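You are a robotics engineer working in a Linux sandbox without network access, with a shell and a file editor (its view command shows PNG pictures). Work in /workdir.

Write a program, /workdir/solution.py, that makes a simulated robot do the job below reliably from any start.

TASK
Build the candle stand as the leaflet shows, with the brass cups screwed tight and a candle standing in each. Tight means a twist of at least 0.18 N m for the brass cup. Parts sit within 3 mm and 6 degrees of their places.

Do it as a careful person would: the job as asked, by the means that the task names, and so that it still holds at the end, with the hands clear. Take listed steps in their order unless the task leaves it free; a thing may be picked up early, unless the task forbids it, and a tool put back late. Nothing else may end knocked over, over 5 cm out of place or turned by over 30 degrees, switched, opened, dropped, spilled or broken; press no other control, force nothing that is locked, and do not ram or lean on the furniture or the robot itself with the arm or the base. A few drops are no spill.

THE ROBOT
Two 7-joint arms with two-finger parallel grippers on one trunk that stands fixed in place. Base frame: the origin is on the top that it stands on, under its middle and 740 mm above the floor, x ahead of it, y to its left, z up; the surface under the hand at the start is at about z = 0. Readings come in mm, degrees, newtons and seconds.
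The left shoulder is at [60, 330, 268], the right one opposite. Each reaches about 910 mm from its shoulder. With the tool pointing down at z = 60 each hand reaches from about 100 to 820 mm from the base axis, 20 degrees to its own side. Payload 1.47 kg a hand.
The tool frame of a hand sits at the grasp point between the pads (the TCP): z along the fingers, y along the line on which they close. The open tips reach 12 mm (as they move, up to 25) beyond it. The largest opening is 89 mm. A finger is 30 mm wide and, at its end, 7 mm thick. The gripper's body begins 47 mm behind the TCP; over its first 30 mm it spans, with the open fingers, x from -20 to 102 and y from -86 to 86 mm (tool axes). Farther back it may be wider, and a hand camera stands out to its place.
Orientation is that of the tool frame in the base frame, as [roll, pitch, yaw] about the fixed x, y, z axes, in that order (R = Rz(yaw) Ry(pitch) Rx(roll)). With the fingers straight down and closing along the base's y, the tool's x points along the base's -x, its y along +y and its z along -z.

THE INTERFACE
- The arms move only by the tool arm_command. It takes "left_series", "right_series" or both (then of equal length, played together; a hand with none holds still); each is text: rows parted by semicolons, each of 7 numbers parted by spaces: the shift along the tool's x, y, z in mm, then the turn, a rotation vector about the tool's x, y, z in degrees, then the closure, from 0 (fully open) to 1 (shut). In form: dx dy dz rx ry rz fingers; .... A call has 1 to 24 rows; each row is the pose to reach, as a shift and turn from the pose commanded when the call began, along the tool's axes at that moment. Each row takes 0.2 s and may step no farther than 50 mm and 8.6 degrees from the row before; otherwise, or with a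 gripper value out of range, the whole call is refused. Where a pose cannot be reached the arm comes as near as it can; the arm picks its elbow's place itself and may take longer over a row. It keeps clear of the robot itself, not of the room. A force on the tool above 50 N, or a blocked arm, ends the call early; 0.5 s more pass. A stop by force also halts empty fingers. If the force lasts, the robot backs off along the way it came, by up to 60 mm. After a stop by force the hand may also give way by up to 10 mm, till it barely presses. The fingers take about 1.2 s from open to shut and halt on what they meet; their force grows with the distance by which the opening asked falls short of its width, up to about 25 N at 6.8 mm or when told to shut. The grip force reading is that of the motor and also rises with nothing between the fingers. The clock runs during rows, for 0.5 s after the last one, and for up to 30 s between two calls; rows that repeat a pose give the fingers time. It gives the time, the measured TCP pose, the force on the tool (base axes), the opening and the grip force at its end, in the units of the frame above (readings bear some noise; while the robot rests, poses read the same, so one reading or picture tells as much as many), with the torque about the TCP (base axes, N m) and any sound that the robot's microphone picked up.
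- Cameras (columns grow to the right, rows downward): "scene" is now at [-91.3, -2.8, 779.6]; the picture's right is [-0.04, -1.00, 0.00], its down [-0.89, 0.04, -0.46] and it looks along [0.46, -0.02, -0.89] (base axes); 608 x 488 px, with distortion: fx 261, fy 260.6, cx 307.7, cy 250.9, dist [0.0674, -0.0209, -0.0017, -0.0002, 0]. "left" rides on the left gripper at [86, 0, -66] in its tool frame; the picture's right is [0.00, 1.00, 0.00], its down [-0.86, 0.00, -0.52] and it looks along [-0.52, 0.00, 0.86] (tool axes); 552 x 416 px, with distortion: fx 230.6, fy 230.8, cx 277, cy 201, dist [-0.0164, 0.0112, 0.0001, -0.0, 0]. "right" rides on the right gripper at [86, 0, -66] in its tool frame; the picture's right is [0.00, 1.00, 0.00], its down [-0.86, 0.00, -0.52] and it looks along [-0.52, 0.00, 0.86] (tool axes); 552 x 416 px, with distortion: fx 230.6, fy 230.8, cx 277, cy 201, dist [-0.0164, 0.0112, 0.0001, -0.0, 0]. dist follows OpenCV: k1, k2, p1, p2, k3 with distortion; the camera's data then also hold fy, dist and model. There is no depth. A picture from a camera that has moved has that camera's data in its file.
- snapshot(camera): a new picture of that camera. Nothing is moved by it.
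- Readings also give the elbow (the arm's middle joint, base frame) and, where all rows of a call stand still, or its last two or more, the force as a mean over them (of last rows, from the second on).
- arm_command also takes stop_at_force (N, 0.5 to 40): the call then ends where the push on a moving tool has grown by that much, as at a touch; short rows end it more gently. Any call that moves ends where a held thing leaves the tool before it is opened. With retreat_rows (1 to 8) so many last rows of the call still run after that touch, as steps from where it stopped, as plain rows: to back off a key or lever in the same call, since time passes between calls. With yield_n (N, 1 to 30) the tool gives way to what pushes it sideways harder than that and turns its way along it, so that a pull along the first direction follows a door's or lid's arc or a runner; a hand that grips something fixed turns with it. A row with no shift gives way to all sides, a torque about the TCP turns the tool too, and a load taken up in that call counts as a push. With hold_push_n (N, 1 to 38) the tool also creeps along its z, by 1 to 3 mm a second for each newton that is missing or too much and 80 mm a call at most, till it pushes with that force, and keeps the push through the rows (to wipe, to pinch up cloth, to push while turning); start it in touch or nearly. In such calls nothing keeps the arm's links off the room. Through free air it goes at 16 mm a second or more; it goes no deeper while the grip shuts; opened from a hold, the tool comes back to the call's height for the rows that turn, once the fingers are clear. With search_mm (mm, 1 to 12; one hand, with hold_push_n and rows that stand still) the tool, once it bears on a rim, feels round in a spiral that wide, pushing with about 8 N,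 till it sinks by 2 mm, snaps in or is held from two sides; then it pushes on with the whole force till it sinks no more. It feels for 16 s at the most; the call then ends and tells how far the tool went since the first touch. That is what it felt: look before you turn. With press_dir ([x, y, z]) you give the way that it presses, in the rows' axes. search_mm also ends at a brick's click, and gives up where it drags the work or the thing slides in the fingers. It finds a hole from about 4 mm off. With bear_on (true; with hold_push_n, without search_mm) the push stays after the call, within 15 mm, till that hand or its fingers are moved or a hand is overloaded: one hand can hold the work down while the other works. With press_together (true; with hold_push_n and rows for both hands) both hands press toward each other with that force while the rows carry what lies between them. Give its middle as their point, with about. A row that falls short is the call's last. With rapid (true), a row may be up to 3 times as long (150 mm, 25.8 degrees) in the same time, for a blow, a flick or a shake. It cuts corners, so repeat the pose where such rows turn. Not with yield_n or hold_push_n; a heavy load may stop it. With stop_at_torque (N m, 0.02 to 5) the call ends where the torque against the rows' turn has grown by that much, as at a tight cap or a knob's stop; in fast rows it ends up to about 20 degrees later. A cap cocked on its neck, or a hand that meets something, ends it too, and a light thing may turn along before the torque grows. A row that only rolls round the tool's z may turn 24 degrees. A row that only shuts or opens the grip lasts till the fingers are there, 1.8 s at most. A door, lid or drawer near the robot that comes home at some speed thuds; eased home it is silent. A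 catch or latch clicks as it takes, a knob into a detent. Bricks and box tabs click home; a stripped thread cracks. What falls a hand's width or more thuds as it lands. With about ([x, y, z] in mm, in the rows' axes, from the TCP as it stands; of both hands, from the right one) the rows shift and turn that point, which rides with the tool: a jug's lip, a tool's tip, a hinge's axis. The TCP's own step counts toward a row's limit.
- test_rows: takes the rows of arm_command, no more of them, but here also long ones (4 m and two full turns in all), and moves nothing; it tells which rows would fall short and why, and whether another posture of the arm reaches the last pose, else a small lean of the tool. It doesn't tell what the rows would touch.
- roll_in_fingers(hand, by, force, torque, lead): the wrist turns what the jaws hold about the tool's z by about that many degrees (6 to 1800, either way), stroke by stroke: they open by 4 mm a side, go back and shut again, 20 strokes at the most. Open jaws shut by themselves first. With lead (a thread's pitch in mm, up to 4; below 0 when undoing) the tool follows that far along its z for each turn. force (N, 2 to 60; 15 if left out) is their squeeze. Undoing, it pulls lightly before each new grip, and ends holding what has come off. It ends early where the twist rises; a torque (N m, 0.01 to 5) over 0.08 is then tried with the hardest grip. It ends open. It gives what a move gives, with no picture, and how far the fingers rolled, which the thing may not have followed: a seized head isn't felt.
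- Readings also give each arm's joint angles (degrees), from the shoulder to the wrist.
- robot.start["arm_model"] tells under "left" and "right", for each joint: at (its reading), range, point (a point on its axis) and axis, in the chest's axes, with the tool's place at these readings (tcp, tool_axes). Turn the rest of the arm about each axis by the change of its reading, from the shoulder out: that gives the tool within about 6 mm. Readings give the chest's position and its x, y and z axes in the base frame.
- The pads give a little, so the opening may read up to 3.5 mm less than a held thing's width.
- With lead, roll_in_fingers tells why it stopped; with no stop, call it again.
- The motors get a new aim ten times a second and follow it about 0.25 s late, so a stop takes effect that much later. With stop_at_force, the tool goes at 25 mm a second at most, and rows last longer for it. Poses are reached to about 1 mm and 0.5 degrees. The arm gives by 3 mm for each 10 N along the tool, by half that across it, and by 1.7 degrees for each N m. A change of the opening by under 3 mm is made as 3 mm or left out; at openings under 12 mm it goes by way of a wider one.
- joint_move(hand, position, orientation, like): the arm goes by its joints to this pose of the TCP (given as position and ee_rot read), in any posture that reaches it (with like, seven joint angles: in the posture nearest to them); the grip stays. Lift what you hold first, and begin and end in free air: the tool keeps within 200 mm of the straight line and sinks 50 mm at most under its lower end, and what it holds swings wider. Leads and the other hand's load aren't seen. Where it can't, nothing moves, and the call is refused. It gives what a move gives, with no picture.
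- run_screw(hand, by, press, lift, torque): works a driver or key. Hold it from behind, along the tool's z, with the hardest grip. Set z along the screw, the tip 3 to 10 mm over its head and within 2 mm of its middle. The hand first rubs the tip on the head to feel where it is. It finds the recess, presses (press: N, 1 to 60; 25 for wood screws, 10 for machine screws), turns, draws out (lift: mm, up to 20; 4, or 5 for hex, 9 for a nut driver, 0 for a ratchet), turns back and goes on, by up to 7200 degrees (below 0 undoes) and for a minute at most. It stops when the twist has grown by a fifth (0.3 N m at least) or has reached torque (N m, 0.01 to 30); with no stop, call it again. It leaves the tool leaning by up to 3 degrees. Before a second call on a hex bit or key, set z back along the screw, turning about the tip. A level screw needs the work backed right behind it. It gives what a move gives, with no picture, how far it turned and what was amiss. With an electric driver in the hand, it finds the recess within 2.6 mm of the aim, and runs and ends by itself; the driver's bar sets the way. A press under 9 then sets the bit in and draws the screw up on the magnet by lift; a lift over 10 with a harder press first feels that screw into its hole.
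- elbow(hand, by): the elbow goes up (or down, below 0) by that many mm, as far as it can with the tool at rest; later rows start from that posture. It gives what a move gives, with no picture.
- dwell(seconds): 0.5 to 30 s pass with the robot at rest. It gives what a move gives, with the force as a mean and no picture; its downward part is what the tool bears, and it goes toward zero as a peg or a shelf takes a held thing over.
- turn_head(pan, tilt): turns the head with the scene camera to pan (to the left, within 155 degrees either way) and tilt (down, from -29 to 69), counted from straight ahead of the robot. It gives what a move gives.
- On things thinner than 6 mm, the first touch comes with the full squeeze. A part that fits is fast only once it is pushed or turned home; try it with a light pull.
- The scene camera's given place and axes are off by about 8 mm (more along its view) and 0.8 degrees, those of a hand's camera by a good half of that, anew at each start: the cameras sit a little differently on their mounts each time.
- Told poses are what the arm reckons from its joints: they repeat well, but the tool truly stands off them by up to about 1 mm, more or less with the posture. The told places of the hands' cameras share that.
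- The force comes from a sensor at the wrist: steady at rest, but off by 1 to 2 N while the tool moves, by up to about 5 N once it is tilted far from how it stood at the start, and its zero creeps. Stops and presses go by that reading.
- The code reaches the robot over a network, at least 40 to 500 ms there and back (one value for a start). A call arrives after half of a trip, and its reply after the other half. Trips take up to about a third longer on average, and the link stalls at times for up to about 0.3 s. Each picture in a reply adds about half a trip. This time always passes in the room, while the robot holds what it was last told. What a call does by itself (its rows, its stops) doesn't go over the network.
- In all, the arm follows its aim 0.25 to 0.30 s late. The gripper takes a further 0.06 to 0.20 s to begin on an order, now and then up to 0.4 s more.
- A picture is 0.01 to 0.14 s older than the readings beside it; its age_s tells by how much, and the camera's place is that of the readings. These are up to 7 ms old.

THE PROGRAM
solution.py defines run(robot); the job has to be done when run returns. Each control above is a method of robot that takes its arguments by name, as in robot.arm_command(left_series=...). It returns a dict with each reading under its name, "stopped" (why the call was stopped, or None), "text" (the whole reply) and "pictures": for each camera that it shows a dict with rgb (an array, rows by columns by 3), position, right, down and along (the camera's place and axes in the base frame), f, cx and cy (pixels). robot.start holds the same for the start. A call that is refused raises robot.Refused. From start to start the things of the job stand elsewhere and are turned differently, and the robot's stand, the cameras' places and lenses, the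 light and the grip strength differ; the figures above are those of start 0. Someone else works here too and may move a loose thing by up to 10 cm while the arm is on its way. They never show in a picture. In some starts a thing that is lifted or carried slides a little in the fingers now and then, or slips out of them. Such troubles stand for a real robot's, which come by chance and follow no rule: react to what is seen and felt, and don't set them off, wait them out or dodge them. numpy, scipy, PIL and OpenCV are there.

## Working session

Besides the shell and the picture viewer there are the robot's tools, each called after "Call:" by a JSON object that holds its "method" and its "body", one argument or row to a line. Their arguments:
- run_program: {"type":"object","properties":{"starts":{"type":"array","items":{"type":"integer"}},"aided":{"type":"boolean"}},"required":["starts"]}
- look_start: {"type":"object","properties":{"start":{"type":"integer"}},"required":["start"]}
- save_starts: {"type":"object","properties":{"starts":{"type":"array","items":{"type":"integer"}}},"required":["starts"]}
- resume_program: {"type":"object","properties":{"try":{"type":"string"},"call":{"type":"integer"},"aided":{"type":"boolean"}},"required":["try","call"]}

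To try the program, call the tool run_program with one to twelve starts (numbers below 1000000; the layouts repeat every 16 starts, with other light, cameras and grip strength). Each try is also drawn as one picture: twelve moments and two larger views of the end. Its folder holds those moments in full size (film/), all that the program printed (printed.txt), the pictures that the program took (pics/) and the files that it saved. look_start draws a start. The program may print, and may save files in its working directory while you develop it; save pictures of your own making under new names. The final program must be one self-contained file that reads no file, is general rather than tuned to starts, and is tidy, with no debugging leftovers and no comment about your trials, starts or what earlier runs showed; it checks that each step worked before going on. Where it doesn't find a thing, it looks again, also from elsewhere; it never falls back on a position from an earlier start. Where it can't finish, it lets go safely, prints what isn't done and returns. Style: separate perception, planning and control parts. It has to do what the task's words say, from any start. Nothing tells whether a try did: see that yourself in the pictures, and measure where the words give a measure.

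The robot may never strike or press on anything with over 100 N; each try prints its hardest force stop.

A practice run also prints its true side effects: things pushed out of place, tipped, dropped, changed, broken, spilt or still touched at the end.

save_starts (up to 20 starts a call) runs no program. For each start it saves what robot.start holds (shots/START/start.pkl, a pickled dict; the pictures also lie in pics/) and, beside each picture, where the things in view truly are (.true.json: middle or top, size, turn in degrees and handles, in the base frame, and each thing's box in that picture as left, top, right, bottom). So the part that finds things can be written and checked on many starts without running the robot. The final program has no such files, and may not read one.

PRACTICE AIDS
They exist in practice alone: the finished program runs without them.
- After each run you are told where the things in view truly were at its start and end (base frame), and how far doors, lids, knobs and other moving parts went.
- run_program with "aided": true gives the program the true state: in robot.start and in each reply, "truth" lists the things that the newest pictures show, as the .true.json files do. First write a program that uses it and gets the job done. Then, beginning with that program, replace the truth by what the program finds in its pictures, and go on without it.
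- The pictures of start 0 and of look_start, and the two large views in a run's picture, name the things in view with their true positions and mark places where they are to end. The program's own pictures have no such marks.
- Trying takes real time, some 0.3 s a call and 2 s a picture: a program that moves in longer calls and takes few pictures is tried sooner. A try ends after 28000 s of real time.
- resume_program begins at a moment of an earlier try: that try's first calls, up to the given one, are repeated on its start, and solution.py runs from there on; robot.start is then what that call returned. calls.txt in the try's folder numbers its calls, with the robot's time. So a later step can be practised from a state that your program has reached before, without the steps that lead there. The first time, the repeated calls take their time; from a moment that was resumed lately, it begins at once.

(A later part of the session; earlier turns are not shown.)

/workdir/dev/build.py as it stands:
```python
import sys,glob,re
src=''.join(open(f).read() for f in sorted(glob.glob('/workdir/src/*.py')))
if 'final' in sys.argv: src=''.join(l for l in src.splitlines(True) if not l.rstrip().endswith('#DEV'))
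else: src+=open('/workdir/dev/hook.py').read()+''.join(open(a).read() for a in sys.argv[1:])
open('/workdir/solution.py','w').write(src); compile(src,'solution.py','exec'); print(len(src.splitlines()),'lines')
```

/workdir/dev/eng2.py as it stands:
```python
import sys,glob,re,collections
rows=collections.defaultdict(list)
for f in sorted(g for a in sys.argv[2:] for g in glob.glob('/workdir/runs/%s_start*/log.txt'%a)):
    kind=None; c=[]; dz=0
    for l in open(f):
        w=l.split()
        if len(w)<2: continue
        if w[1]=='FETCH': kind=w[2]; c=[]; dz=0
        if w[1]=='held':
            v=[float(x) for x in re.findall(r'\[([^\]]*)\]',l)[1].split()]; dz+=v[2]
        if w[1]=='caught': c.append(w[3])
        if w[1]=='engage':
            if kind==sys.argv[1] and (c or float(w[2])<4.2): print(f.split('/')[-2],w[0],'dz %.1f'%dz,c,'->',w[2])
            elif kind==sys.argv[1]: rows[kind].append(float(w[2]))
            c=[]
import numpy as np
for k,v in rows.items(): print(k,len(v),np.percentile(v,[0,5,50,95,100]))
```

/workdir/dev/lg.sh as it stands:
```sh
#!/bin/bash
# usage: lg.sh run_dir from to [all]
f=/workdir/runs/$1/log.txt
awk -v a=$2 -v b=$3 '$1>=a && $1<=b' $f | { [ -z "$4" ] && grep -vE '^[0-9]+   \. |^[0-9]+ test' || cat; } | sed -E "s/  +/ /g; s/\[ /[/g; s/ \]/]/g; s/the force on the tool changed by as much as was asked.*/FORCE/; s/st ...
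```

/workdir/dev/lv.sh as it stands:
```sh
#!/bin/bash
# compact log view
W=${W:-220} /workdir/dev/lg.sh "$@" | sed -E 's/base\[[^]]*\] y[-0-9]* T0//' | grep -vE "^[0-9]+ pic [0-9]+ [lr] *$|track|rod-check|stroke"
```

Call:
{"method": "run_program", "body": {
  "starts": [79,67],
  "aided": true
}}

```text
start 79: the program ran to its end; ended at 721 s after 471 calls; force stops 0; side effects: none; picture: runs/020_start79/film.png
truly, at the start (base frame, mm): candle stand base middle [316.0, -26.0, 83.0], turned -90.0 degrees; pine knob middle [513.0, -100.0, 26.0], turned -8.0 degrees; white ball middle [475.0, -189.0, 27.0], turned 174.0 degrees; pine knob middle [368.0, 317.0, 26.0], turned -164.0 degrees; grey disc middle [218.0, -339.0, 19.0], turned 41.0 degrees; white ball middle [561.0, -419.0, 27.0], turned -85.0 degrees; grey disc middle [313.0, 195.0, 19.0], turned 3.0 degrees; pine knob middle [154.0, 220.0, 17.0], turned 42.0 degrees; white ball middle [130.0, -87.0, 18.0], turned 23.0 degrees; red candle middle [507.0, -254.0, 68.0], turned -90.0 degrees; red candle middle [507.0, -314.0, 68.0], turned -90.0 degrees; red candle middle [507.0, -374.0, 68.0], turned -90.0 degrees; brass cup middle [496.0, 50.0, 27.0], turned -142.0 degrees; brass cup middle [397.0, 12.0, 27.0], turned -147.0 degrees; brass cup middle [444.0, -56.0, 27.0], turned 44.0 degrees; candle stand work board middle [387.0, -24.0, 15.0], turned -90.0 degrees
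truly, at the end (base frame, mm): candle stand base middle [316.0, -26.0, 83.0], turned -90.0 degrees; pine knob middle [316.0, 75.0, 54.0], turned -76.0 degrees; white ball middle [316.0, 75.0, 89.0], turned -84.0 degrees; pine knob middle [316.0, -126.0, 54.0], turned 114.0 degrees; grey disc middle [316.0, -26.0, 137.0], turned 84.0 degrees; white ball middle [316.0, -26.0, 109.0], turned 36.0 degrees; grey disc middle [316.0, -26.0, 81.0], turned -19.0 degrees; pine knob middle [316.0, -26.0, 54.0], turned 24.0 degrees; white ball middle [316.0, -126.0, 89.0], turned 17.0 degrees; red candle middle [316.0, 74.0, 178.0], turned -75.0 degrees; red candle middle [316.0, -26.0, 218.0], turned -45.0 degrees; red candle middle [316.0, -126.0, 178.0], turned -15.0 degrees; brass cup middle [316.0, 74.0, 125.0], turned -158.0 degrees; brass cup middle [316.0, -26.0, 165.0], turned -119.0 degrees; brass cup middle [316.0, -126.0, 125.0], turned 44.0 degrees
The cup on the outer rod was tightened with 0.32 N m.
The cup on the outer rod was tightened with 0.32 N m.
The cup on the middle rod was tightened with 0.31 N m.
The candle stand is built.
t 721 wall 1516 cpu 91|72 the knob is not where it was

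start 67: the program ran to its end; ended at 714 s after 484 calls; force stops 0; side effects: none; picture: runs/020_start67/film.png
truly, at the start (base frame, mm): candle stand base middle [305.0, -105.0, 83.0], turned -7.0 degrees; pine knob middle [349.0, 187.0, 26.0], turned -61.0 degrees; white ball middle [473.0, -203.0, 27.0], turned 13.0 degrees; pine knob middle [375.0, 292.0, 26.0], turned 51.0 degrees; grey disc middle [205.0, -354.0, 17.0], turned 61.0 degrees; white ball middle [419.0, -403.0, 27.0], turned 9.0 degrees; grey disc middle [204.0, 47.0, 16.0], turned -61.0 degrees; pine knob middle [100.0, 43.0, 17.0], turned 153.0 degrees; white ball middle [303.0, -370.0, 27.0], turned -163.0 degrees; red candle middle [507.0, -254.0, 68.0], turned -90.0 degrees; red candle middle [507.0, -314.0, 68.0], turned -90.0 degrees; red candle middle [507.0, -374.0, 68.0], turned -90.0 degrees; brass cup middle [487.0, 115.0, 27.0], turned -167.0 degrees; brass cup middle [377.0, -212.0, 27.0], turned -111.0 degrees; brass cup middle [507.0, -84.0, 27.0], turned -128.0 degrees; candle stand work board middle [387.0, -24.0, 15.0], turned -90.0 degrees
truly, at the end (base frame, mm): candle stand base middle [306.0, -104.0, 83.0], turned -8.0 degrees; pine knob middle [405.0, -118.0, 54.0], turned -79.0 degrees; white ball middle [306.0, -103.0, 109.0], turned -19.0 degrees; pine knob middle [207.0, -89.0, 54.0], turned -18.0 degrees; grey disc middle [306.0, -103.0, 137.0], turned 94.0 degrees; white ball middle [405.0, -118.0, 89.0], turned 64.0 degrees; grey disc middle [306.0, -104.0, 81.0], turned -28.0 degrees; pine knob middle [306.0, -104.0, 54.0], turned 134.0 degrees; white ball middle [207.0, -89.0, 89.0], turned -92.0 degrees; red candle middle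 [306.0, -104.0, 218.0], turned -68.0 degrees; red candle middle [207.0, -89.0, 178.0], turned 0.0 degrees; red candle middle [405.0, -117.0, 178.0], turned -23.0 degrees; brass cup middle [405.0, -118.0, 125.0], turned 156.0 degrees; brass cup middle [306.0, -104.0, 165.0], turned -107.0 degrees; brass cup middle [207.0, -90.0, 125.0], turned -134.0 degrees
The cup on the outer rod was tightened with 0.32 N m.
The cup on the outer rod was tightened with 0.32 N m.
The cup on the middle rod was tightened with 0.32 N m.
The candle stand is built.
t 714 wall 1536 cpu 80
```

```bash
cd /workdir; python3 dev/eng2.py cup 020; for r in 020_start79 020_start67; do W=200 dev/lv.sh $r 0 9999 | awk '/FETCH cup/{f=1} /FETCH candle/{f=0} f' | grep -E "held|caught|engage|SETBACK|off |SEATED"; done
```

```text
020_start67 401 dz 0.0 ['0.1'] -> 5.1
020_start67 555 dz 1.3 ['1.0'] -> 5.9
020_start79 495 dz 1.5 ['3.2'] -> 7.2
cup 3 [5.2  5.24 5.6  5.78 5.8 ]
399 held cup [1. -0.5 24.1] [1.8 -0.5 0.] pitch 0.1/0.4 q 0.96 at [317.1 -122.5 206.3] w 28.1 28.1
402 held cup [0.6 -0.7 24.1] [-0.4 -0.2 -0.] pitch 0.4/0.4 q 0.99 at [316.1 -124.6 159.3] w 28.1 28.1
407 engage 5.8
407 held cup [1. -1. 24.1] [0.4 -0.4 0.] pitch 0.4/0.5 q 0.99 at [315.9 -124.3 128.2] w 28.1 28.1
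407 off [0.3 -0.2]
461 SEATED cup on the outer rod 0.4
483 held cup [-0.7 0.2 24.9] [-1. 0.2 1.5] pitch 0.1/0.1 q 0.82 at [315.7 75.5 205.] w 28.3 28.3
486 held cup [-0.5 0.4 24.9] [0.1 0.2 -0.] pitch 0.1/0.1 q 0.86 at [316.7 74.3 159.1] w 28.3 28.3
492 caught at 3.2
495 engage 7.2
495 held cup [-0.3 0.3 25.] [0.3 -0.1 0.] pitch 0.1/0.2 q 0.82 at [315.4 74.3 126.7] w 28.3 28.3
495 off [0.6 1.1]
547 SEATED cup on the outer rod -1.6
566 held cup [1.4 -0.6 23.7] [1.5 -0.6 0.] pitch 0.0/0.4 q 0.96 at [317.5 -24.4 219.] w 28.8 28.8
568 held cup [1.2 -0.6 23.7] [-0.2 -0. -0.] pitch 0.4/0.4 q 0.92 at [316.1 -24.6 199.6] w 28.8 28.8
573 engage 5.6
573 held cup [-0.4 -0.9 23.7] [-1.6 -0.3 -0.] pitch 0.4/1.2 q 0.91 at [315. -25.3 168.4] w 28.8 28.8
573 off [-1.6 0.8]
621 SEATED cup on the middle rod 0.4
394 held cup [-0.6 0.5 23.4] [0.2 0.5 -0.] pitch 0.1/0.4 q 0.89 at [403.8 -117.9 206.7] w 28.1 28.1
395 held cup [-1. 0.3 23.4] [-0.4 -0.2 -0.] pitch 0.4/0.5 q 0.90 at [404.5 -118. 159.5] w 28.1 28.1
398 caught at 0.1
401 engage 5.1
401 held cup [-1.5 0.1 23.4] [-0.5 -0.2 -0.] pitch 0.5/1.2 q 0.91 at [404.3 -118.1 128.9] w 28.1 28.1
401 off [1.1 -1.3]
453 SEATED cup on the outer rod -0.1
475 held cup [1. -0.2 23.5] [1.2 -0.2 0.2] pitch 0.0/0.7 q 0.92 at [207.8 -89.3 205.8] w 28.3 28.3
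476 held cup [0.7 -0.4 23.6] [-0.3 -0.1 0.1] pitch 0.7/0.5 q 0.88 at [206.8 -90.5 158.8] w 28.3 28.3
482 engage 5.2
482 held cup [0.9 -0.5 23.7] [0.2 -0.1 0.1] pitch 0.5/0.9 q 0.89 at [207. -90.5 128.7] w 28.3 28.3
482 off [0.2 0.5]
529 SEATED cup on the outer rod -0.5
546 held cup [-0.4 -0. 24.3] [-0. -0. 1.3] pitch 0.0/0.2 q 0.90 at [304.5 -103.7 218.1] w 28.8 28.8
548 held cup [-0.8 -0.3 24.3] [-0.5 -0.3 0.] pitch 0.2/0.2 q 0.88 at [304.8 -104.2 198.5] w 28.8 28.8
552 caught at 1.0
555 engage 5.9
555 held cup [-0.6 -0.3 24.4] [0.2 -0. 0.1] pitch 0.2/0.5 q 0.89 at [305.4 -104.4 168.] w 28.3 28.8
555 off [-0.1 0.6]
615 SEATED cup on the middle rod -0.3
```

```bash
cd /workdir; python3 dev/build.py final; awk 'length>120' solution.py | wc -l; grep -nE "DEV|log\(|pickle|open\(|truth" solution.py | head; python3 -m pyflakes solution.py 2>&1 | head; diff solution.py dev/final_018.py; cp solution.py dev/final_021.py; rm -rf src_021; cp -r src src_021
```

```text
2390 lines
0
222:        r, g, b = cv2.split(np.log(self.smooth))
python3.13: No module named pyflakes
751,752c751
<     height unless the picture is explained clearly better by its having slid between the pads. A cup's short way down
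<     to its thread is judged by that height, so there a slight rise, which is no way to slide, is not believed.
---
>     height unless the picture is explained clearly better by its having slid between the pads.
776,779c775
<     pose, quality = best
<     if kind == 'cup' and 0 < pose.p[2] - start.p[2] < 4:
<         pose = Pose([*pose.p[:2], start.p[2]], pose.R)
<     return tool.inverse() @ pose, quality
---
>     return tool.inverse() @ best[0], best[1]
```

Call:
{"method": "run_program", "body": {
  "starts": [88,89,90,91,92,93,94,95,96,97,98,99]
}}

```text
start 88: the program ran to its end; ended at 674 s after 438 calls; force stops 0; side effects: none; picture: runs/021_start88/film.png
truly, at the start (base frame, mm): candle stand base middle [252.0, -74.0, 83.0], turned -90.0 degrees; pine knob middle [475.0, 91.0, 26.0], turned -99.0 degrees; white ball middle [422.0, -62.0, 27.0], turned -89.0 degrees; pine knob middle [328.0, 189.0, 26.0], turned -45.0 degrees; grey disc middle [150.0, -47.0, 15.0], turned -176.0 degrees; white ball middle [480.0, -495.0, 27.0], turned 154.0 degrees; grey disc middle [173.0, 268.0, 19.0], turned 144.0 degrees; pine knob middle [183.0, 124.0, 26.0], turned -34.0 degrees; white ball middle [199.0, -418.0, 27.0], turned 76.0 degrees; red candle middle [457.0, -304.0, 68.0], turned -90.0 degrees; red candle middle [457.0, -364.0, 68.0], turned -90.0 degrees; red candle middle [457.0, -424.0, 68.0], turned -90.0 degrees; brass cup middle [500.0, -205.0, 27.0], turned 9.0 degrees; brass cup middle [381.0, 49.0, 27.0], turned -92.0 degrees; brass cup middle [414.0, -137.0, 27.0], turned -37.0 degrees; candle stand work board middle [337.0, -74.0, 15.0], turned -90.0 degrees
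truly, at the end (base frame, mm): candle stand base middle [252.0, -73.0, 83.0], turned -90.0 degrees; pine knob middle [252.0, -74.0, 54.0], turned -31.0 degrees; white ball middle [252.0, -173.0, 89.0], turned -117.0 degrees; pine knob middle [253.0, -173.0, 54.0], turned -87.0 degrees; grey disc middle [253.0, -74.0, 81.0], turned -159.0 degrees; white ball middle [252.0, 27.0, 89.0], turned -45.0 degrees; grey disc middle [253.0, -73.0, 137.0], turned 116.0 degrees; pine knob middle [253.0, 27.0, 54.0], turned -47.0 degrees; white ball middle [252.0, -73.0, 109.0], turned 152.0 degrees; red candle middle [252.0, -173.0, 178.0], turned -90.0 degrees; red candle middle [252.0, -73.0, 218.0], turned -30.0 degrees; red candle middle [252.0, 27.0, 178.0], turned 15.0 degrees; brass cup middle [252.0, -73.0, 165.0], turned -115.0 degrees; brass cup middle [252.0, -173.0, 125.0], turned -138.0 degrees; brass cup middle [253.0, 27.0, 125.0], turned -24.0 degrees
The cup on the outer rod was tightened with 0.30 N m.
The cup on the outer rod was tightened with 0.33 N m.
The cup on the middle rod was tightened with 0.31 N m.
The candle stand is built.

start 89: the program ran to its end; ended at 887 s after 510 calls; force stops 0; side effects: none; picture: runs/021_start89/film.png
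truly, at the start (base frame, mm): candle stand base middle [167.0, -23.0, 83.0], turned 110.0 degrees; pine knob middle [324.0, -20.0, 26.0], turned -158.0 degrees; white ball middle [337.0, -229.0, 27.0], turned 60.0 degrees; pine knob middle [306.0, 312.0, 26.0], turned -172.0 degrees; grey disc middle [232.0, -450.0, 19.0], turned 84.0 degrees; white ball middle [600.0, -303.0, 19.0], turned -90.0 degrees; grey disc middle [195.0, 291.0, 19.0], turned -36.0 degrees; pine knob middle [43.0, 233.0, 17.0], turned -5.0 degrees; white ball middle [165.0, -419.0, 27.0], turned -73.0 degrees; red candle middle [454.0, -275.0, 68.0], turned -90.0 degrees; red candle middle [454.0, -335.0, 68.0], turned -90.0 degrees; red candle middle [454.0, -395.0, 68.0], turned -90.0 degrees; brass cup middle [484.0, -53.0, 27.0], turned -10.0 degrees; brass cup middle [440.0, 40.0, 27.0], turned -173.0 degrees; brass cup middle [442.0, -173.0, 27.0], turned -113.0 degrees; candle stand work board middle [335.0, -44.0, 15.0], turned -90.0 degrees
truly, at the end (base frame, mm): candle stand base middle [178.0, -24.0, 83.0], turned 91.0 degrees; pine knob middle [181.0, -124.0, 54.0], turned 178.0 degrees; white ball middle [181.0, -123.0, 89.0], turned 46.0 degrees; pine knob middle [176.0, 76.0, 54.0], turned 124.0 degrees; grey disc middle [179.0, -24.0, 81.0], turned 169.0 degrees; white ball middle [179.0, -23.0, 109.0], turned -160.0 degrees; grey disc middle [179.0, -23.0, 137.0], turned -95.0 degrees; pine knob middle [178.0, -24.0, 54.0], turned 38.0 degrees; white ball middle [176.0, 77.0, 89.0], turned 46.0 degrees; red candle middle [181.0, -124.0, 178.0], turned -74.0 degrees; red candle middle [178.0, -24.0, 218.0], turned -29.0 degrees; red candle middle [176.0, 76.0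, 178.0], turned 21.0 degrees; brass cup middle [176.0, 76.0, 125.0], turned -100.0 degrees; brass cup middle [181.0, -124.0, 125.0], turned 139.0 degrees; brass cup middle [178.0, -24.0, 165.0], turned -162.0 degrees
The cup on the outer rod was tightened with 0.36 N m.
The cup on the outer rod was tightened with 0.35 N m.
The cup on the middle rod was tightened with 0.24 N m.
The candle stand is built.

start 90: the program ran to its end; ended at 860 s after 470 calls; force stops 0; side effects: none; picture: runs/021_start90/film.png
truly, at the start (base frame, mm): candle stand base middle [194.0, 25.0, 82.0], turned 138.0 degrees; pine knob middle [429.0, 17.0, 26.0], turned 177.0 degrees; white ball middle [404.0, -93.0, 27.0], turned 139.0 degrees; pine knob middle [497.0, 221.0, 26.0], turned -103.0 degrees; grey disc middle [300.0, -378.0, 19.0], turned 95.0 degrees; white ball middle [427.0, -322.0, 27.0], turned 72.0 degrees; grey disc middle [93.0, 211.0, 10.0], turned 89.0 degrees; pine knob middle [264.0, 347.0, 26.0], turned 108.0 degrees; white ball middle [152.0, -178.0, 18.0], turned -14.0 degrees; red candle middle [507.0, -254.0, 68.0], turned -90.0 degrees; red candle middle [507.0, -314.0, 68.0], turned -90.0 degrees; red candle middle [507.0, -374.0, 68.0], turned -90.0 degrees; brass cup middle [489.0, 17.0, 27.0], turned 107.0 degrees; brass cup middle [509.0, 149.0, 27.0], turned 61.0 degrees; brass cup middle [519.0, -97.0, 27.0], turned -156.0 degrees; candle stand work board middle [387.0, -24.0, 15.0], turned -90.0 degrees
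truly, at the end (base frame, mm): candle stand base middle [228.0, 23.0, 83.0], turned 87.0 degrees; pine knob middle [222.0, -77.0, 54.0], turned 152.0 degrees; white ball middle [222.0, -77.0, 89.0], turned 116.0 degrees; pine knob middle [233.0, 122.0, 54.0], turned -107.0 degrees; grey disc middle [228.0, 23.0, 81.0], turned 174.0 degrees; white ball middle [234.0, 123.0, 89.0], turned -157.0 degrees; grey disc middle [228.0, 23.0, 137.0], turned 100.0 degrees; pine knob middle [228.0, 23.0, 54.0], turned 40.0 degrees; white ball middle [228.0, 23.0, 109.0], turned -40.0 degrees; red candle middle [222.0, -77.0, 178.0], turned -78.0 degrees; red candle middle [228.0, 23.0, 218.0], turned -18.0 degrees; red candle middle [234.0, 123.0, 178.0], turned 26.0 degrees; brass cup middle [222.0, -77.0, 125.0], turned 57.0 degrees; brass cup middle [228.0, 23.0, 165.0], turned 23.0 degrees; brass cup middle [234.0, 123.0, 125.0], turned -161.0 degrees
The cup on the outer rod was tightened with 0.28 N m.
The cup on the outer rod was tightened with 0.25 N m.
The cup on the middle rod was tightened with 0.29 N m.
The candle stand is built.

start 91: the program ran to its end; ended at 827 s after 516 calls; force stops 0; side effects: none; picture: runs/021_start91/film.png
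truly, at the start (base frame, mm): candle stand base middle [324.0, -166.0, 83.0], turned 79.0 degrees; pine knob middle [457.0, 35.0, 26.0], turned 116.0 degrees; white ball middle [475.0, -90.0, 27.0], turned -83.0 degrees; pine knob middle [429.0, 201.0, 26.0], turned 131.0 degrees; grey disc middle [131.0, -137.0, 10.0], turned 9.0 degrees; white ball middle [419.0, -371.0, 27.0], turned -19.0 degrees; grey disc middle [161.0, 28.0, 10.0], turned 50.0 degrees; pine knob middle [82.0, 119.0, 17.0], turned -28.0 degrees; white ball middle [176.0, -340.0, 19.0], turned 138.0 degrees; red candle middle [507.0, -254.0, 68.0], turned -90.0 degrees; red candle middle [507.0, -314.0, 68.0], turned -90.0 degrees; red candle middle [507.0, -374.0, 68.0], turned -90.0 degrees; brass cup middle [406.0, 108.0, 27.0], turned 12.0 degrees; brass cup middle [546.0, 55.0, 27.0], turned -69.0 degrees; brass cup middle [526.0, -167.0, 27.0], turned -173.0 degrees; candle stand work board middle [387.0, -24.0, 15.0], turned -90.0 degrees
truly, at the end (base frame, mm): candle stand base middle [323.0, -168.0, 83.0], turned 78.0 degrees; pine knob middle [303.0, -266.0, 54.0], turned 74.0 degrees; white ball middle [303.0, -265.0, 89.0], turned -92.0 degrees; pine knob middle [343.0, -70.0, 54.0], turned 87.0 degrees; grey disc middle [322.0, -167.0, 137.0], turned -38.0 degrees; white ball middle [343.0, -69.0, 89.0], turned 74.0 degrees; grey disc middle [322.0, -167.0, 81.0], turned 5.0 degrees; pine knob middle [323.0, -168.0, 54.0], turned -9.0 degrees; white ball middle [322.0, -168.0, 109.0], turned 178.0 degrees; red candle middle [302.0, -266.0, 178.0], turned -42.0 degrees; red candle middle [323.0, -168.0, 218.0], turned -57.0 degrees; red candle middle [343.0, -70.0, 178.0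], turned 3.0 degrees; brass cup middle [303.0, -266.0, 125.0], turned -30.0 degrees; brass cup middle [323.0, -168.0, 165.0], turned 123.0 degrees; brass cup middle [343.0, -70.0, 125.0], turned 82.0 degrees
The cup on the outer rod was tightened with 0.34 N m.
The cup on the outer rod was tightened with 0.35 N m.
The cup on the middle rod was tightened with 0.27 N m.
The candle stand is built.

start 92: the program ran to its end; ended at 850 s after 484 calls; force stops 0; side effects: none; picture: runs/021_start92/film.png
truly, at the start (base frame, mm): candle stand base middle [268.0, 49.0, 83.0], turned 70.0 degrees; pine knob middle [406.0, 212.0, 26.0], turned -54.0 degrees; white ball middle [502.0, -103.0, 27.0], turned 44.0 degrees; pine knob middle [422.0, 327.0, 26.0], turned 106.0 degrees; grey disc middle [265.0, -305.0, 19.0], turned -170.0 degrees; white ball middle [406.0, -222.0, 27.0], turned 70.0 degrees; grey disc middle [227.0, 411.0, 19.0], turned -14.0 degrees; pine knob middle [151.0, 251.0, 17.0], turned 120.0 degrees; white ball middle [88.0, -51.0, 18.0], turned -67.0 degrees; red candle middle [512.0, -196.0, 68.0], turned -90.0 degrees; red candle middle [512.0, -256.0, 68.0], turned -90.0 degrees; red candle middle [513.0, -316.0, 68.0], turned -90.0 degrees; brass cup middle [421.0, -65.0, 27.0], turned -89.0 degrees; brass cup middle [473.0, 165.0, 27.0], turned -19.0 degrees; brass cup middle [491.0, 8.0, 27.0], turned 40.0 degrees; candle stand work board middle [391.0, 33.0, 15.0], turned -90.0 degrees
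truly, at the end (base frame, mm): candle stand base middle [268.0, 47.0, 83.0], turned 70.0 degrees; pine knob middle [233.0, -46.0, 54.0], turned -101.0 degrees; white ball middle [233.0, -47.0, 89.0], turned 24.0 degrees; pine knob middle [302.0, 140.0, 54.0], turned 81.0 degrees; grey disc middle [268.0, 47.0, 81.0], turned -113.0 degrees; white ball middle [302.0, 140.0, 89.0], turned 110.0 degrees; grey disc middle [268.0, 47.0, 137.0], turned -94.0 degrees; pine knob middle [268.0, 47.0, 54.0], turned 130.0 degrees; white ball middle [269.0, 47.0, 109.0], turned -56.0 degrees; red candle middle [233.0, -47.0, 178.0], turned -80.0 degrees; red candle middle [268.0, 47.0, 218.0], turned -50.0 degrees; red candle middle [303.0, 140.0, 178.0], turned -65.0 degrees; brass cup middle [303.0, 141.0, 125.0], turned -66.0 degrees; brass cup middle [233.0, -47.0, 125.0], turned -87.0 degrees; brass cup middle [268.0, 47.0, 165.0], turned 31.0 degrees
The cup on the outer rod was tightened with 0.35 N m.
The cup on the outer rod was tightened with 0.31 N m.
The cup on the middle rod was tightened with 0.31 N m.
The candle stand is built.

start 93: the program ran to its end; ended at 767 s after 448 calls; force stops 0; side effects: none; picture: runs/021_start93/film.png
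truly, at the start (base frame, mm): candle stand base middle [238.0, -37.0, 83.0], turned 66.0 degrees; pine knob middle [497.0, 8.0, 26.0], turned 0.0 degrees; white ball middle [381.0, -44.0, 27.0], turned -83.0 degrees; pine knob middle [340.0, 355.0, 26.0], turned 129.0 degrees; grey disc middle [223.0, -398.0, 19.0], turned -30.0 degrees; white ball middle [359.0, -337.0, 27.0], turned 8.0 degrees; grey disc middle [55.0, 85.0, 10.0], turned -100.0 degrees; pine knob middle [255.0, 256.0, 26.0], turned 168.0 degrees; white ball middle [297.0, -422.0, 27.0], turned 77.0 degrees; red candle middle [509.0, -254.0, 68.0], turned -90.0 degrees; red candle middle [509.0, -314.0, 68.0], turned -90.0 degrees; red candle middle [510.0, -374.0, 68.0], turned -90.0 degrees; brass cup middle [450.0, -131.0, 27.0], turned -40.0 degrees; brass cup middle [541.0, -107.0, 27.0], turned -156.0 degrees; brass cup middle [535.0, 72.0, 27.0], turned 136.0 degrees; candle stand work board middle [389.0, -24.0, 15.0], turned -90.0 degrees
truly, at the end (base frame, mm): candle stand base middle [238.0, -40.0, 83.0], turned 89.0 degrees; pine knob middle [237.0, -140.0, 54.0], turned -6.0 degrees; white ball middle [236.0, -140.0, 89.0], turned -112.0 degrees; pine knob middle [239.0, 60.0, 54.0], turned 69.0 degrees; grey disc middle [237.0, -40.0, 137.0], turned 44.0 degrees; white ball middle [240.0, 60.0, 89.0], turned 66.0 degrees; grey disc middle [237.0, -40.0, 81.0], turned -83.0 degrees; pine knob middle [238.0, -40.0, 54.0], turned 114.0 degrees; white ball middle [238.0, -40.0, 109.0], turned 151.0 degrees; red candle middle [236.0, -140.0, 178.0], turned -90.0 degrees; red candle middle [238.0, -40.0, 218.0], turned -31.0 degrees; red candle middle [239.0, 60.0, 178.0],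 turned 14.0 degrees; brass cup middle [236.0, -140.0, 125.0], turned -84.0 degrees; brass cup middle [238.0, -40.0, 165.0], turned 79.0 degrees; brass cup middle [239.0, 60.0, 125.0], turned -150.0 degrees
The cup on the outer rod was tightened with 0.30 N m.
The cup on the outer rod was tightened with 0.30 N m.
The cup on the middle rod was tightened with 0.35 N m.
The candle stand is built.

start 94: the program ran to its end; ended at 811 s after 442 calls; force stops 0; side effects: none; picture: runs/021_start94/film.png
truly, at the start (base frame, mm): candle stand base middle [178.0, -32.0, 79.0], turned -90.0 degrees; pine knob middle [535.0, 120.0, 26.0], turned -40.0 degrees; white ball middle [354.0, -127.0, 27.0], turned 18.0 degrees; pine knob middle [400.0, 307.0, 26.0], turned 129.0 degrees; grey disc middle [307.0, -19.0, 19.0], turned -124.0 degrees; white ball middle [435.0, -348.0, 27.0], turned -90.0 degrees; grey disc middle [327.0, 170.0, 19.0], turned 47.0 degrees; pine knob middle [88.0, 119.0, 17.0], turned -4.0 degrees; white ball middle [334.0, 69.0, 27.0], turned 52.0 degrees; red candle middle [509.0, -259.0, 68.0], turned -90.0 degrees; red candle middle [508.0, -319.0, 68.0], turned -90.0 degrees; red candle middle [508.0, -379.0, 68.0], turned -90.0 degrees; brass cup middle [494.0, -4.0, 27.0], turned 179.0 degrees; brass cup middle [537.0, -70.0, 27.0], turned 119.0 degrees; brass cup middle [397.0, -48.0, 27.0], turned 97.0 degrees; candle stand work board middle [391.0, -28.0, 15.0], turned -90.0 degrees
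truly, at the end (base frame, mm): candle stand base middle [232.0, -36.0, 83.0], turned -90.0 degrees; pine knob middle [232.0, 63.0, 54.0], turned 87.0 degrees; white ball middle [232.0, 64.0, 89.0], turned 48.0 degrees; pine knob middle [233.0, -136.0, 54.0], turned 56.0 degrees; grey disc middle [232.0, -37.0, 137.0], turned -64.0 degrees; white ball middle [232.0, -37.0, 109.0], turned 130.0 degrees; grey disc middle [232.0, -36.0, 81.0], turned 49.0 degrees; pine knob middle [232.0, -36.0, 54.0], turned 25.0 degrees; white ball middle [232.0, -136.0, 89.0], turned 23.0 degrees; red candle middle [232.0, -36.0, 218.0], turned -42.0 degrees; red candle middle [232.0, 64.0, 178.0], turned -85.0 degrees; red candle middle [232.0, -136.0, 178.0], turned 0.0 degrees; brass cup middle [233.0, -136.0, 125.0], turned 131.0 degrees; brass cup middle [232.0, -36.0, 165.0], turned -4.0 degrees; brass cup middle [232.0, 64.0, 125.0], turned 81.0 degrees
The cup on the outer rod was tightened with 0.30 N m.
The cup on the outer rod was tightened with 0.30 N m.
The cup on the middle rod was tightened with 0.28 N m.
The candle stand is built.

start 95: the program ran to its end; ended at 707 s after 449 calls; force stops 0; side effects: none; picture: runs/021_start95/film.png
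truly, at the start (base frame, mm): candle stand base middle [316.0, -26.0, 83.0], turned -90.0 degrees; pine knob middle [513.0, -100.0, 26.0], turned -8.0 degrees; white ball middle [475.0, -189.0, 27.0], turned 174.0 degrees; pine knob middle [368.0, 317.0, 26.0], turned -164.0 degrees; grey disc middle [218.0, -339.0, 19.0], turned 41.0 degrees; white ball middle [561.0, -419.0, 27.0], turned -85.0 degrees; grey disc middle [313.0, 195.0, 19.0], turned 3.0 degrees; pine knob middle [154.0, 220.0, 17.0], turned 42.0 degrees; white ball middle [130.0, -87.0, 18.0], turned 23.0 degrees; red candle middle [507.0, -254.0, 68.0], turned -90.0 degrees; red candle middle [507.0, -314.0, 68.0], turned -90.0 degrees; red candle middle [507.0, -374.0, 68.0], turned -90.0 degrees; brass cup middle [496.0, 50.0, 27.0], turned -142.0 degrees; brass cup middle [397.0, 12.0, 27.0], turned -147.0 degrees; brass cup middle [444.0, -56.0, 27.0], turned 44.0 degrees; candle stand work board middle [387.0, -24.0, 15.0], turned -90.0 degrees
truly, at the end (base frame, mm): candle stand base middle [317.0, -28.0, 83.0], turned -90.0 degrees; pine knob middle [317.0, -127.0, 54.0], turned -31.0 degrees; white ball middle [317.0, 72.0, 89.0], turned -84.0 degrees; pine knob middle [317.0, 72.0, 54.0], turned 150.0 degrees; grey disc middle [317.0, -28.0, 137.0], turned 82.0 degrees; white ball middle [317.0, -27.0, 109.0], turned 43.0 degrees; grey disc middle [317.0, -28.0, 81.0], turned -7.0 degrees; pine knob middle [317.0, -28.0, 54.0], turned 23.0 degrees; white ball middle [316.0, -128.0, 89.0], turned 23.0 degrees; red candle middle [317.0, -128.0, 178.0], turned -90.0 degrees; red candle middle [317.0, -28.0, 218.0], turned -46.0 degrees; red candle middle [318.0, 72.0, 178.0],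 turned 22.0 degrees; brass cup middle [317.0, -128.0, 125.0], turned -159.0 degrees; brass cup middle [317.0, -28.0, 165.0], turned -122.0 degrees; brass cup middle [318.0, 72.0, 125.0], turned 60.0 degrees
The cup on the outer rod was tightened with 0.31 N m.
The cup on the outer rod was tightened with 0.30 N m.
The cup on the middle rod was tightened with 0.30 N m.
The candle stand is built.

start 96: the program ran to its end; ended at 750 s after 436 calls; force stops 0; side effects: none; picture: runs/021_start96/film.png
truly, at the start (base frame, mm): candle stand base middle [306.0, 33.0, 83.0], turned -91.0 degrees; pine knob middle [441.0, 206.0, 26.0], turned 90.0 degrees; white ball middle [445.0, -123.0, 27.0], turned -44.0 degrees; pine knob middle [375.0, 378.0, 26.0], turned -29.0 degrees; grey disc middle [204.0, -231.0, 16.0], turned -90.0 degrees; white ball middle [375.0, -365.0, 27.0], turned 177.0 degrees; grey disc middle [279.0, 242.0, 19.0], turned 176.0 degrees; pine knob middle [163.0, -64.0, 17.0], turned 148.0 degrees; white ball middle [112.0, 86.0, 19.0], turned -120.0 degrees; red candle middle [509.0, -199.0, 68.0], turned -91.0 degrees; red candle middle [508.0, -259.0, 68.0], turned -91.0 degrees; red candle middle [508.0, -319.0, 68.0], turned -91.0 degrees; brass cup middle [423.0, 137.0, 27.0], turned 108.0 degrees; brass cup middle [485.0, 97.0, 27.0], turned 8.0 degrees; brass cup middle [513.0, 184.0, 27.0], turned -174.0 degrees; candle stand leaflet middle [682.0, 26.0, 133.0], turned -90.0 degrees
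truly, at the end (base frame, mm): candle stand base middle [307.0, 33.0, 83.0], turned -91.0 degrees; pine knob middle [307.0, -67.0, 54.0], turned 81.0 degrees; white ball middle [307.0, -67.0, 89.0], turned -15.0 degrees; pine knob middle [307.0, 32.0, 54.0], turned -77.0 degrees; grey disc middle [307.0, 33.0, 137.0], turned -123.0 degrees; white ball middle [309.0, 133.0, 89.0], turned -123.0 degrees; grey disc middle [308.0, 32.0, 81.0], turned 162.0 degrees; pine knob middle [309.0, 132.0, 54.0], turned 170.0 degrees; white ball middle [307.0, 33.0, 109.0], turned 149.0 degrees; red candle middle [306.0, -67.0, 178.0], turned -92.0 degrees; red candle middle [307.0, 32.0, 218.0], turned -47.0 degrees; red candle middle [308.0, 132.0, 178.0], turned -76.0 degrees; brass cup middle [306.0, -67.0, 125.0], turned 59.0 degrees; brass cup middle [309.0, 133.0, 125.0], turned 6.0 degrees; brass cup middle [307.0, 33.0, 165.0], turned -176.0 degrees
The cup on the outer rod was tightened with 0.30 N m.
The cup on the outer rod was tightened with 0.30 N m.
The cup on the middle rod was tightened with 0.31 N m.
The candle stand is built.

start 97: the program ran to its end; ended at 885 s after 531 calls; force stops 0; side effects: none; picture: runs/021_start97/film.png
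truly, at the start (base frame, mm): candle stand base middle [139.0, 16.0, 81.0], turned -107.0 degrees; pine knob middle [336.0, -111.0, 26.0], turned 5.0 degrees; white ball middle [431.0, -128.0, 27.0], turned 12.0 degrees; pine knob middle [352.0, 239.0, 26.0], turned 131.0 degrees; grey disc middle [243.0, -316.0, 19.0], turned 46.0 degrees; white ball middle [393.0, -270.0, 27.0], turned 170.0 degrees; grey disc middle [223.0, 361.0, 19.0], turned 39.0 degrees; pine knob middle [-22.0, 102.0, 17.0], turned 74.0 degrees; white ball middle [269.0, -93.0, 27.0], turned 18.0 degrees; red candle middle [457.0, -254.0, 68.0], turned -90.0 degrees; red candle middle [457.0, -314.0, 68.0], turned -90.0 degrees; red candle middle [457.0, -374.0, 68.0], turned -90.0 degrees; brass cup middle [374.0, 80.0, 27.0], turned -151.0 degrees; brass cup middle [419.0, 192.0, 27.0], turned 81.0 degrees; brass cup middle [433.0, -26.0, 27.0], turned 158.0 degrees; candle stand work board middle [337.0, -24.0, 15.0], turned -90.0 degrees
truly, at the end (base frame, mm): candle stand base middle [179.0, 16.0, 83.0], turned -95.0 degrees; pine knob middle [171.0, -84.0, 54.0], turned -7.0 degrees; white ball middle [187.0, 116.0, 89.0], turned 53.0 degrees; pine knob middle [187.0, 116.0, 54.0], turned 77.0 degrees; grey disc middle [179.0, 16.0, 137.0], turned 115.0 degrees; white ball middle [179.0, 17.0, 109.0], turned 72.0 degrees; grey disc middle [180.0, 17.0, 81.0], turned -39.0 degrees; pine knob middle [180.0, 16.0, 54.0], turned -125.0 degrees; white ball middle [171.0, -83.0, 89.0], turned 1.0 degrees; red candle middle [172.0, -83.0, 178.0], turned -65.0 degrees; red candle middle [179.0, 16.0, 218.0], turned -20.0 degrees; red candle middle [188.0, 116.0, 178.0], turned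 25.0 degrees; brass cup middle [179.0, 16.0, 165.0], turned -157.0 degrees; brass cup middle [171.0, -83.0, 125.0], turned 0.0 degrees; brass cup middle [187.0, 116.0, 125.0], turned 176.0 degrees
The cup on the outer rod was tightened with 0.31 N m.
The cup on the outer rod was tightened with 0.34 N m.
The cup on the middle rod was tightened with 0.32 N m.
The candle stand is built.

start 98: the program ran to its end; ended at 668 s after 436 calls; force stops 0; side effects: none; picture: runs/021_start98/film.png
truly, at the start (base frame, mm): candle stand base middle [302.0, -74.0, 83.0], turned -90.0 degrees; pine knob middle [396.0, 72.0, 26.0], turned 129.0 degrees; white ball middle [543.0, -94.0, 27.0], turned -160.0 degrees; pine knob middle [376.0, 189.0, 26.0], turned -16.0 degrees; grey disc middle [200.0, -61.0, 15.0], turned -112.0 degrees; white ball middle [352.0, -410.0, 27.0], turned 30.0 degrees; grey disc middle [304.0, 304.0, 19.0], turned -115.0 degrees; pine knob middle [248.0, 158.0, 26.0], turned -179.0 degrees; white ball middle [95.0, -244.0, 18.0], turned -172.0 degrees; red candle middle [507.0, -304.0, 68.0], turned -90.0 degrees; red candle middle [507.0, -364.0, 68.0], turned -90.0 degrees; red candle middle [507.0, -424.0, 68.0], turned -90.0 degrees; brass cup middle [504.0, -256.0, 27.0], turned 73.0 degrees; brass cup middle [510.0, 63.0, 27.0], turned 64.0 degrees; brass cup middle [434.0, -59.0, 27.0], turned 28.0 degrees; candle stand work board middle [387.0, -74.0, 15.0], turned -90.0 degrees
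truly, at the end (base frame, mm): candle stand base middle [303.0, -75.0, 83.0], turned -90.0 degrees; pine knob middle [303.0, -175.0, 54.0], turned 98.0 degrees; white ball middle [303.0, 25.0, 89.0], turned 80.0 degrees; pine knob middle [303.0, 25.0, 54.0], turned -34.0 degrees; grey disc middle [303.0, -74.0, 81.0], turned -174.0 degrees; white ball middle [302.0, -175.0, 89.0], turned 73.0 degrees; grey disc middle [303.0, -75.0, 137.0], turned -175.0 degrees; pine knob middle [303.0, -74.0, 54.0], turned 162.0 degrees; white ball middle [302.0, -75.0, 109.0], turned 157.0 degrees; red candle middle [302.0, -174.0, 178.0], turned -15.0 degrees; red candle middle [303.0, 25.0, 178.0], turned 15.0 degrees; red candle middle [303.0, -75.0, 218.0], turned -30.0 degrees; brass cup middle [303.0, -75.0, 165.0], turned 41.0 degrees; brass cup middle [303.0, 25.0, 125.0], turned 44.0 degrees; brass cup middle [303.0, -175.0, 125.0], turned 49.0 degrees
The cup on the outer rod was tightened with 0.33 N m.
The cup on the outer rod was tightened with 0.34 N m.
The cup on the middle rod was tightened with 0.29 N m.
The candle stand is built.

start 99: the program ran to its end; ended at 669 s after 450 calls; force stops 0; side effects: none; picture: runs/021_start99/film.png
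truly, at the start (base frame, mm): candle stand base middle [305.0, -105.0, 83.0], turned -7.0 degrees; pine knob middle [349.0, 187.0, 26.0], turned -61.0 degrees; white ball middle [473.0, -203.0, 27.0], turned 13.0 degrees; pine knob middle [375.0, 292.0, 26.0], turned 51.0 degrees; grey disc middle [205.0, -354.0, 17.0], turned 61.0 degrees; white ball middle [419.0, -403.0, 27.0], turned 9.0 degrees; grey disc middle [204.0, 47.0, 16.0], turned -61.0 degrees; pine knob middle [100.0, 43.0, 17.0], turned 153.0 degrees; white ball middle [303.0, -370.0, 27.0], turned -163.0 degrees; red candle middle [507.0, -254.0, 68.0], turned -90.0 degrees; red candle middle [507.0, -314.0, 68.0], turned -90.0 degrees; red candle middle [507.0, -374.0, 68.0], turned -90.0 degrees; brass cup middle [487.0, 115.0, 27.0], turned -167.0 degrees; brass cup middle [377.0, -212.0, 27.0], turned -111.0 degrees; brass cup middle [507.0, -84.0, 27.0], turned -128.0 degrees; candle stand work board middle [387.0, -24.0, 15.0], turned -90.0 degrees
truly, at the end (base frame, mm): candle stand base middle [306.0, -105.0, 83.0], turned -9.0 degrees; pine knob middle [405.0, -120.0, 54.0], turned -80.0 degrees; white ball middle [306.0, -105.0, 109.0], turned -22.0 degrees; pine knob middle [207.0, -90.0, 54.0], turned -20.0 degrees; grey disc middle [306.0, -105.0, 137.0], turned 92.0 degrees; white ball middle [405.0, -120.0, 89.0], turned 62.0 degrees; grey disc middle [306.0, -105.0, 81.0], turned -26.0 degrees; pine knob middle [306.0, -105.0, 54.0], turned 146.0 degrees; white ball middle [207.0, -89.0, 89.0], turned -94.0 degrees; red candle middle [405.0, -120.0, 178.0], turned -24.0 degrees; red candle middle [306.0, -105.0, 218.0], turned -54.0 degrees; red candle middle [207.0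, -90.0, 178.0], turned 21.0 degrees; brass cup middle [405.0, -120.0, 125.0], turned 155.0 degrees; brass cup middle [306.0, -105.0, 165.0], turned -126.0 degrees; brass cup middle [207.0, -90.0, 125.0], turned -167.0 degrees
The cup on the outer rod was tightened with 0.31 N m.
The cup on the outer rod was tightened with 0.27 N m.
The cup on the middle rod was tightened with 0.30 N m.
The candle stand is built.
```

```bash
cd /workdir; cmp solution.py dev/final_021.py && echo final; ls runs/021_start89; head -c 900 runs/021_start89/calls.txt; echo; for s in 88 89 90 91 92 93 94 95 96 97 98 99; do echo -n "$s pics $(ls runs/021_start$s/pics/*.png | wc -l) thud $(grep -ciE 'thud|crack|sound' runs/021_start$s/calls.txt); "; done
```

```text
final
calls.txt
film
film.png
pics
printed.txt
solution.py
1 3.5 s joint_move
2 7.8 s joint_move
3 8.0 s snapshot
4 9.9 s joint_move
5 10.1 s snapshot
6 12.8 s joint_move
7 13.0 s snapshot
8 16.6 s joint_move
9 16.8 s snapshot
10 19.0 s joint_move
11 19.2 s snapshot
12 24.6 s joint_move
13 24.8 s snapshot
14 27.1 s joint_move
15 29.1 s joint_move
16 29.3 s snapshot
17 31.1 s joint_move
18 31.3 s snapshot
19 34.0 s joint_move
20 34.2 s snapshot
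21 37.7 s joint_move
22 37.9 s snapshot
23 40.2 s joint_move
24 40.4 s snapshot
25 45.7 s joint_move
26 45.9 s snapshot
27 48.4 s joint_move
28 70.1 s joint_move
29 70.3 s test_rows
30 72.1 s arm_command
31 72.3 s snapshot
32 73.6 s arm_command
33 76.7 s arm_command
34 78.5 s arm_command
35 80.2 s arm_command
36 81.6 s arm_command
37 84.3 s arm_command
38 85.8 s arm_command
39 87.4 s arm_command
40 87.6 s snapshot
41 93.2 s joint_move
42 94.9 s arm_command
43 97.0 s joint_move
44 97.2 s test_rows
45 97.4 s
88 pics 102 thud 0; 89 pics 110 thud 0; 90 pics 103 thud 0; 91 pics 113 thud 0; 92 pics 115 thud 0; 93 pics 101 thud 0; 94 pics 101 thud 0; 95 pics 102 thud 0; 96 pics 99 thud 0; 97 pics 123 thud 0; 98 pics 99 thud 0; 99 pics 100 thud 0; 
```

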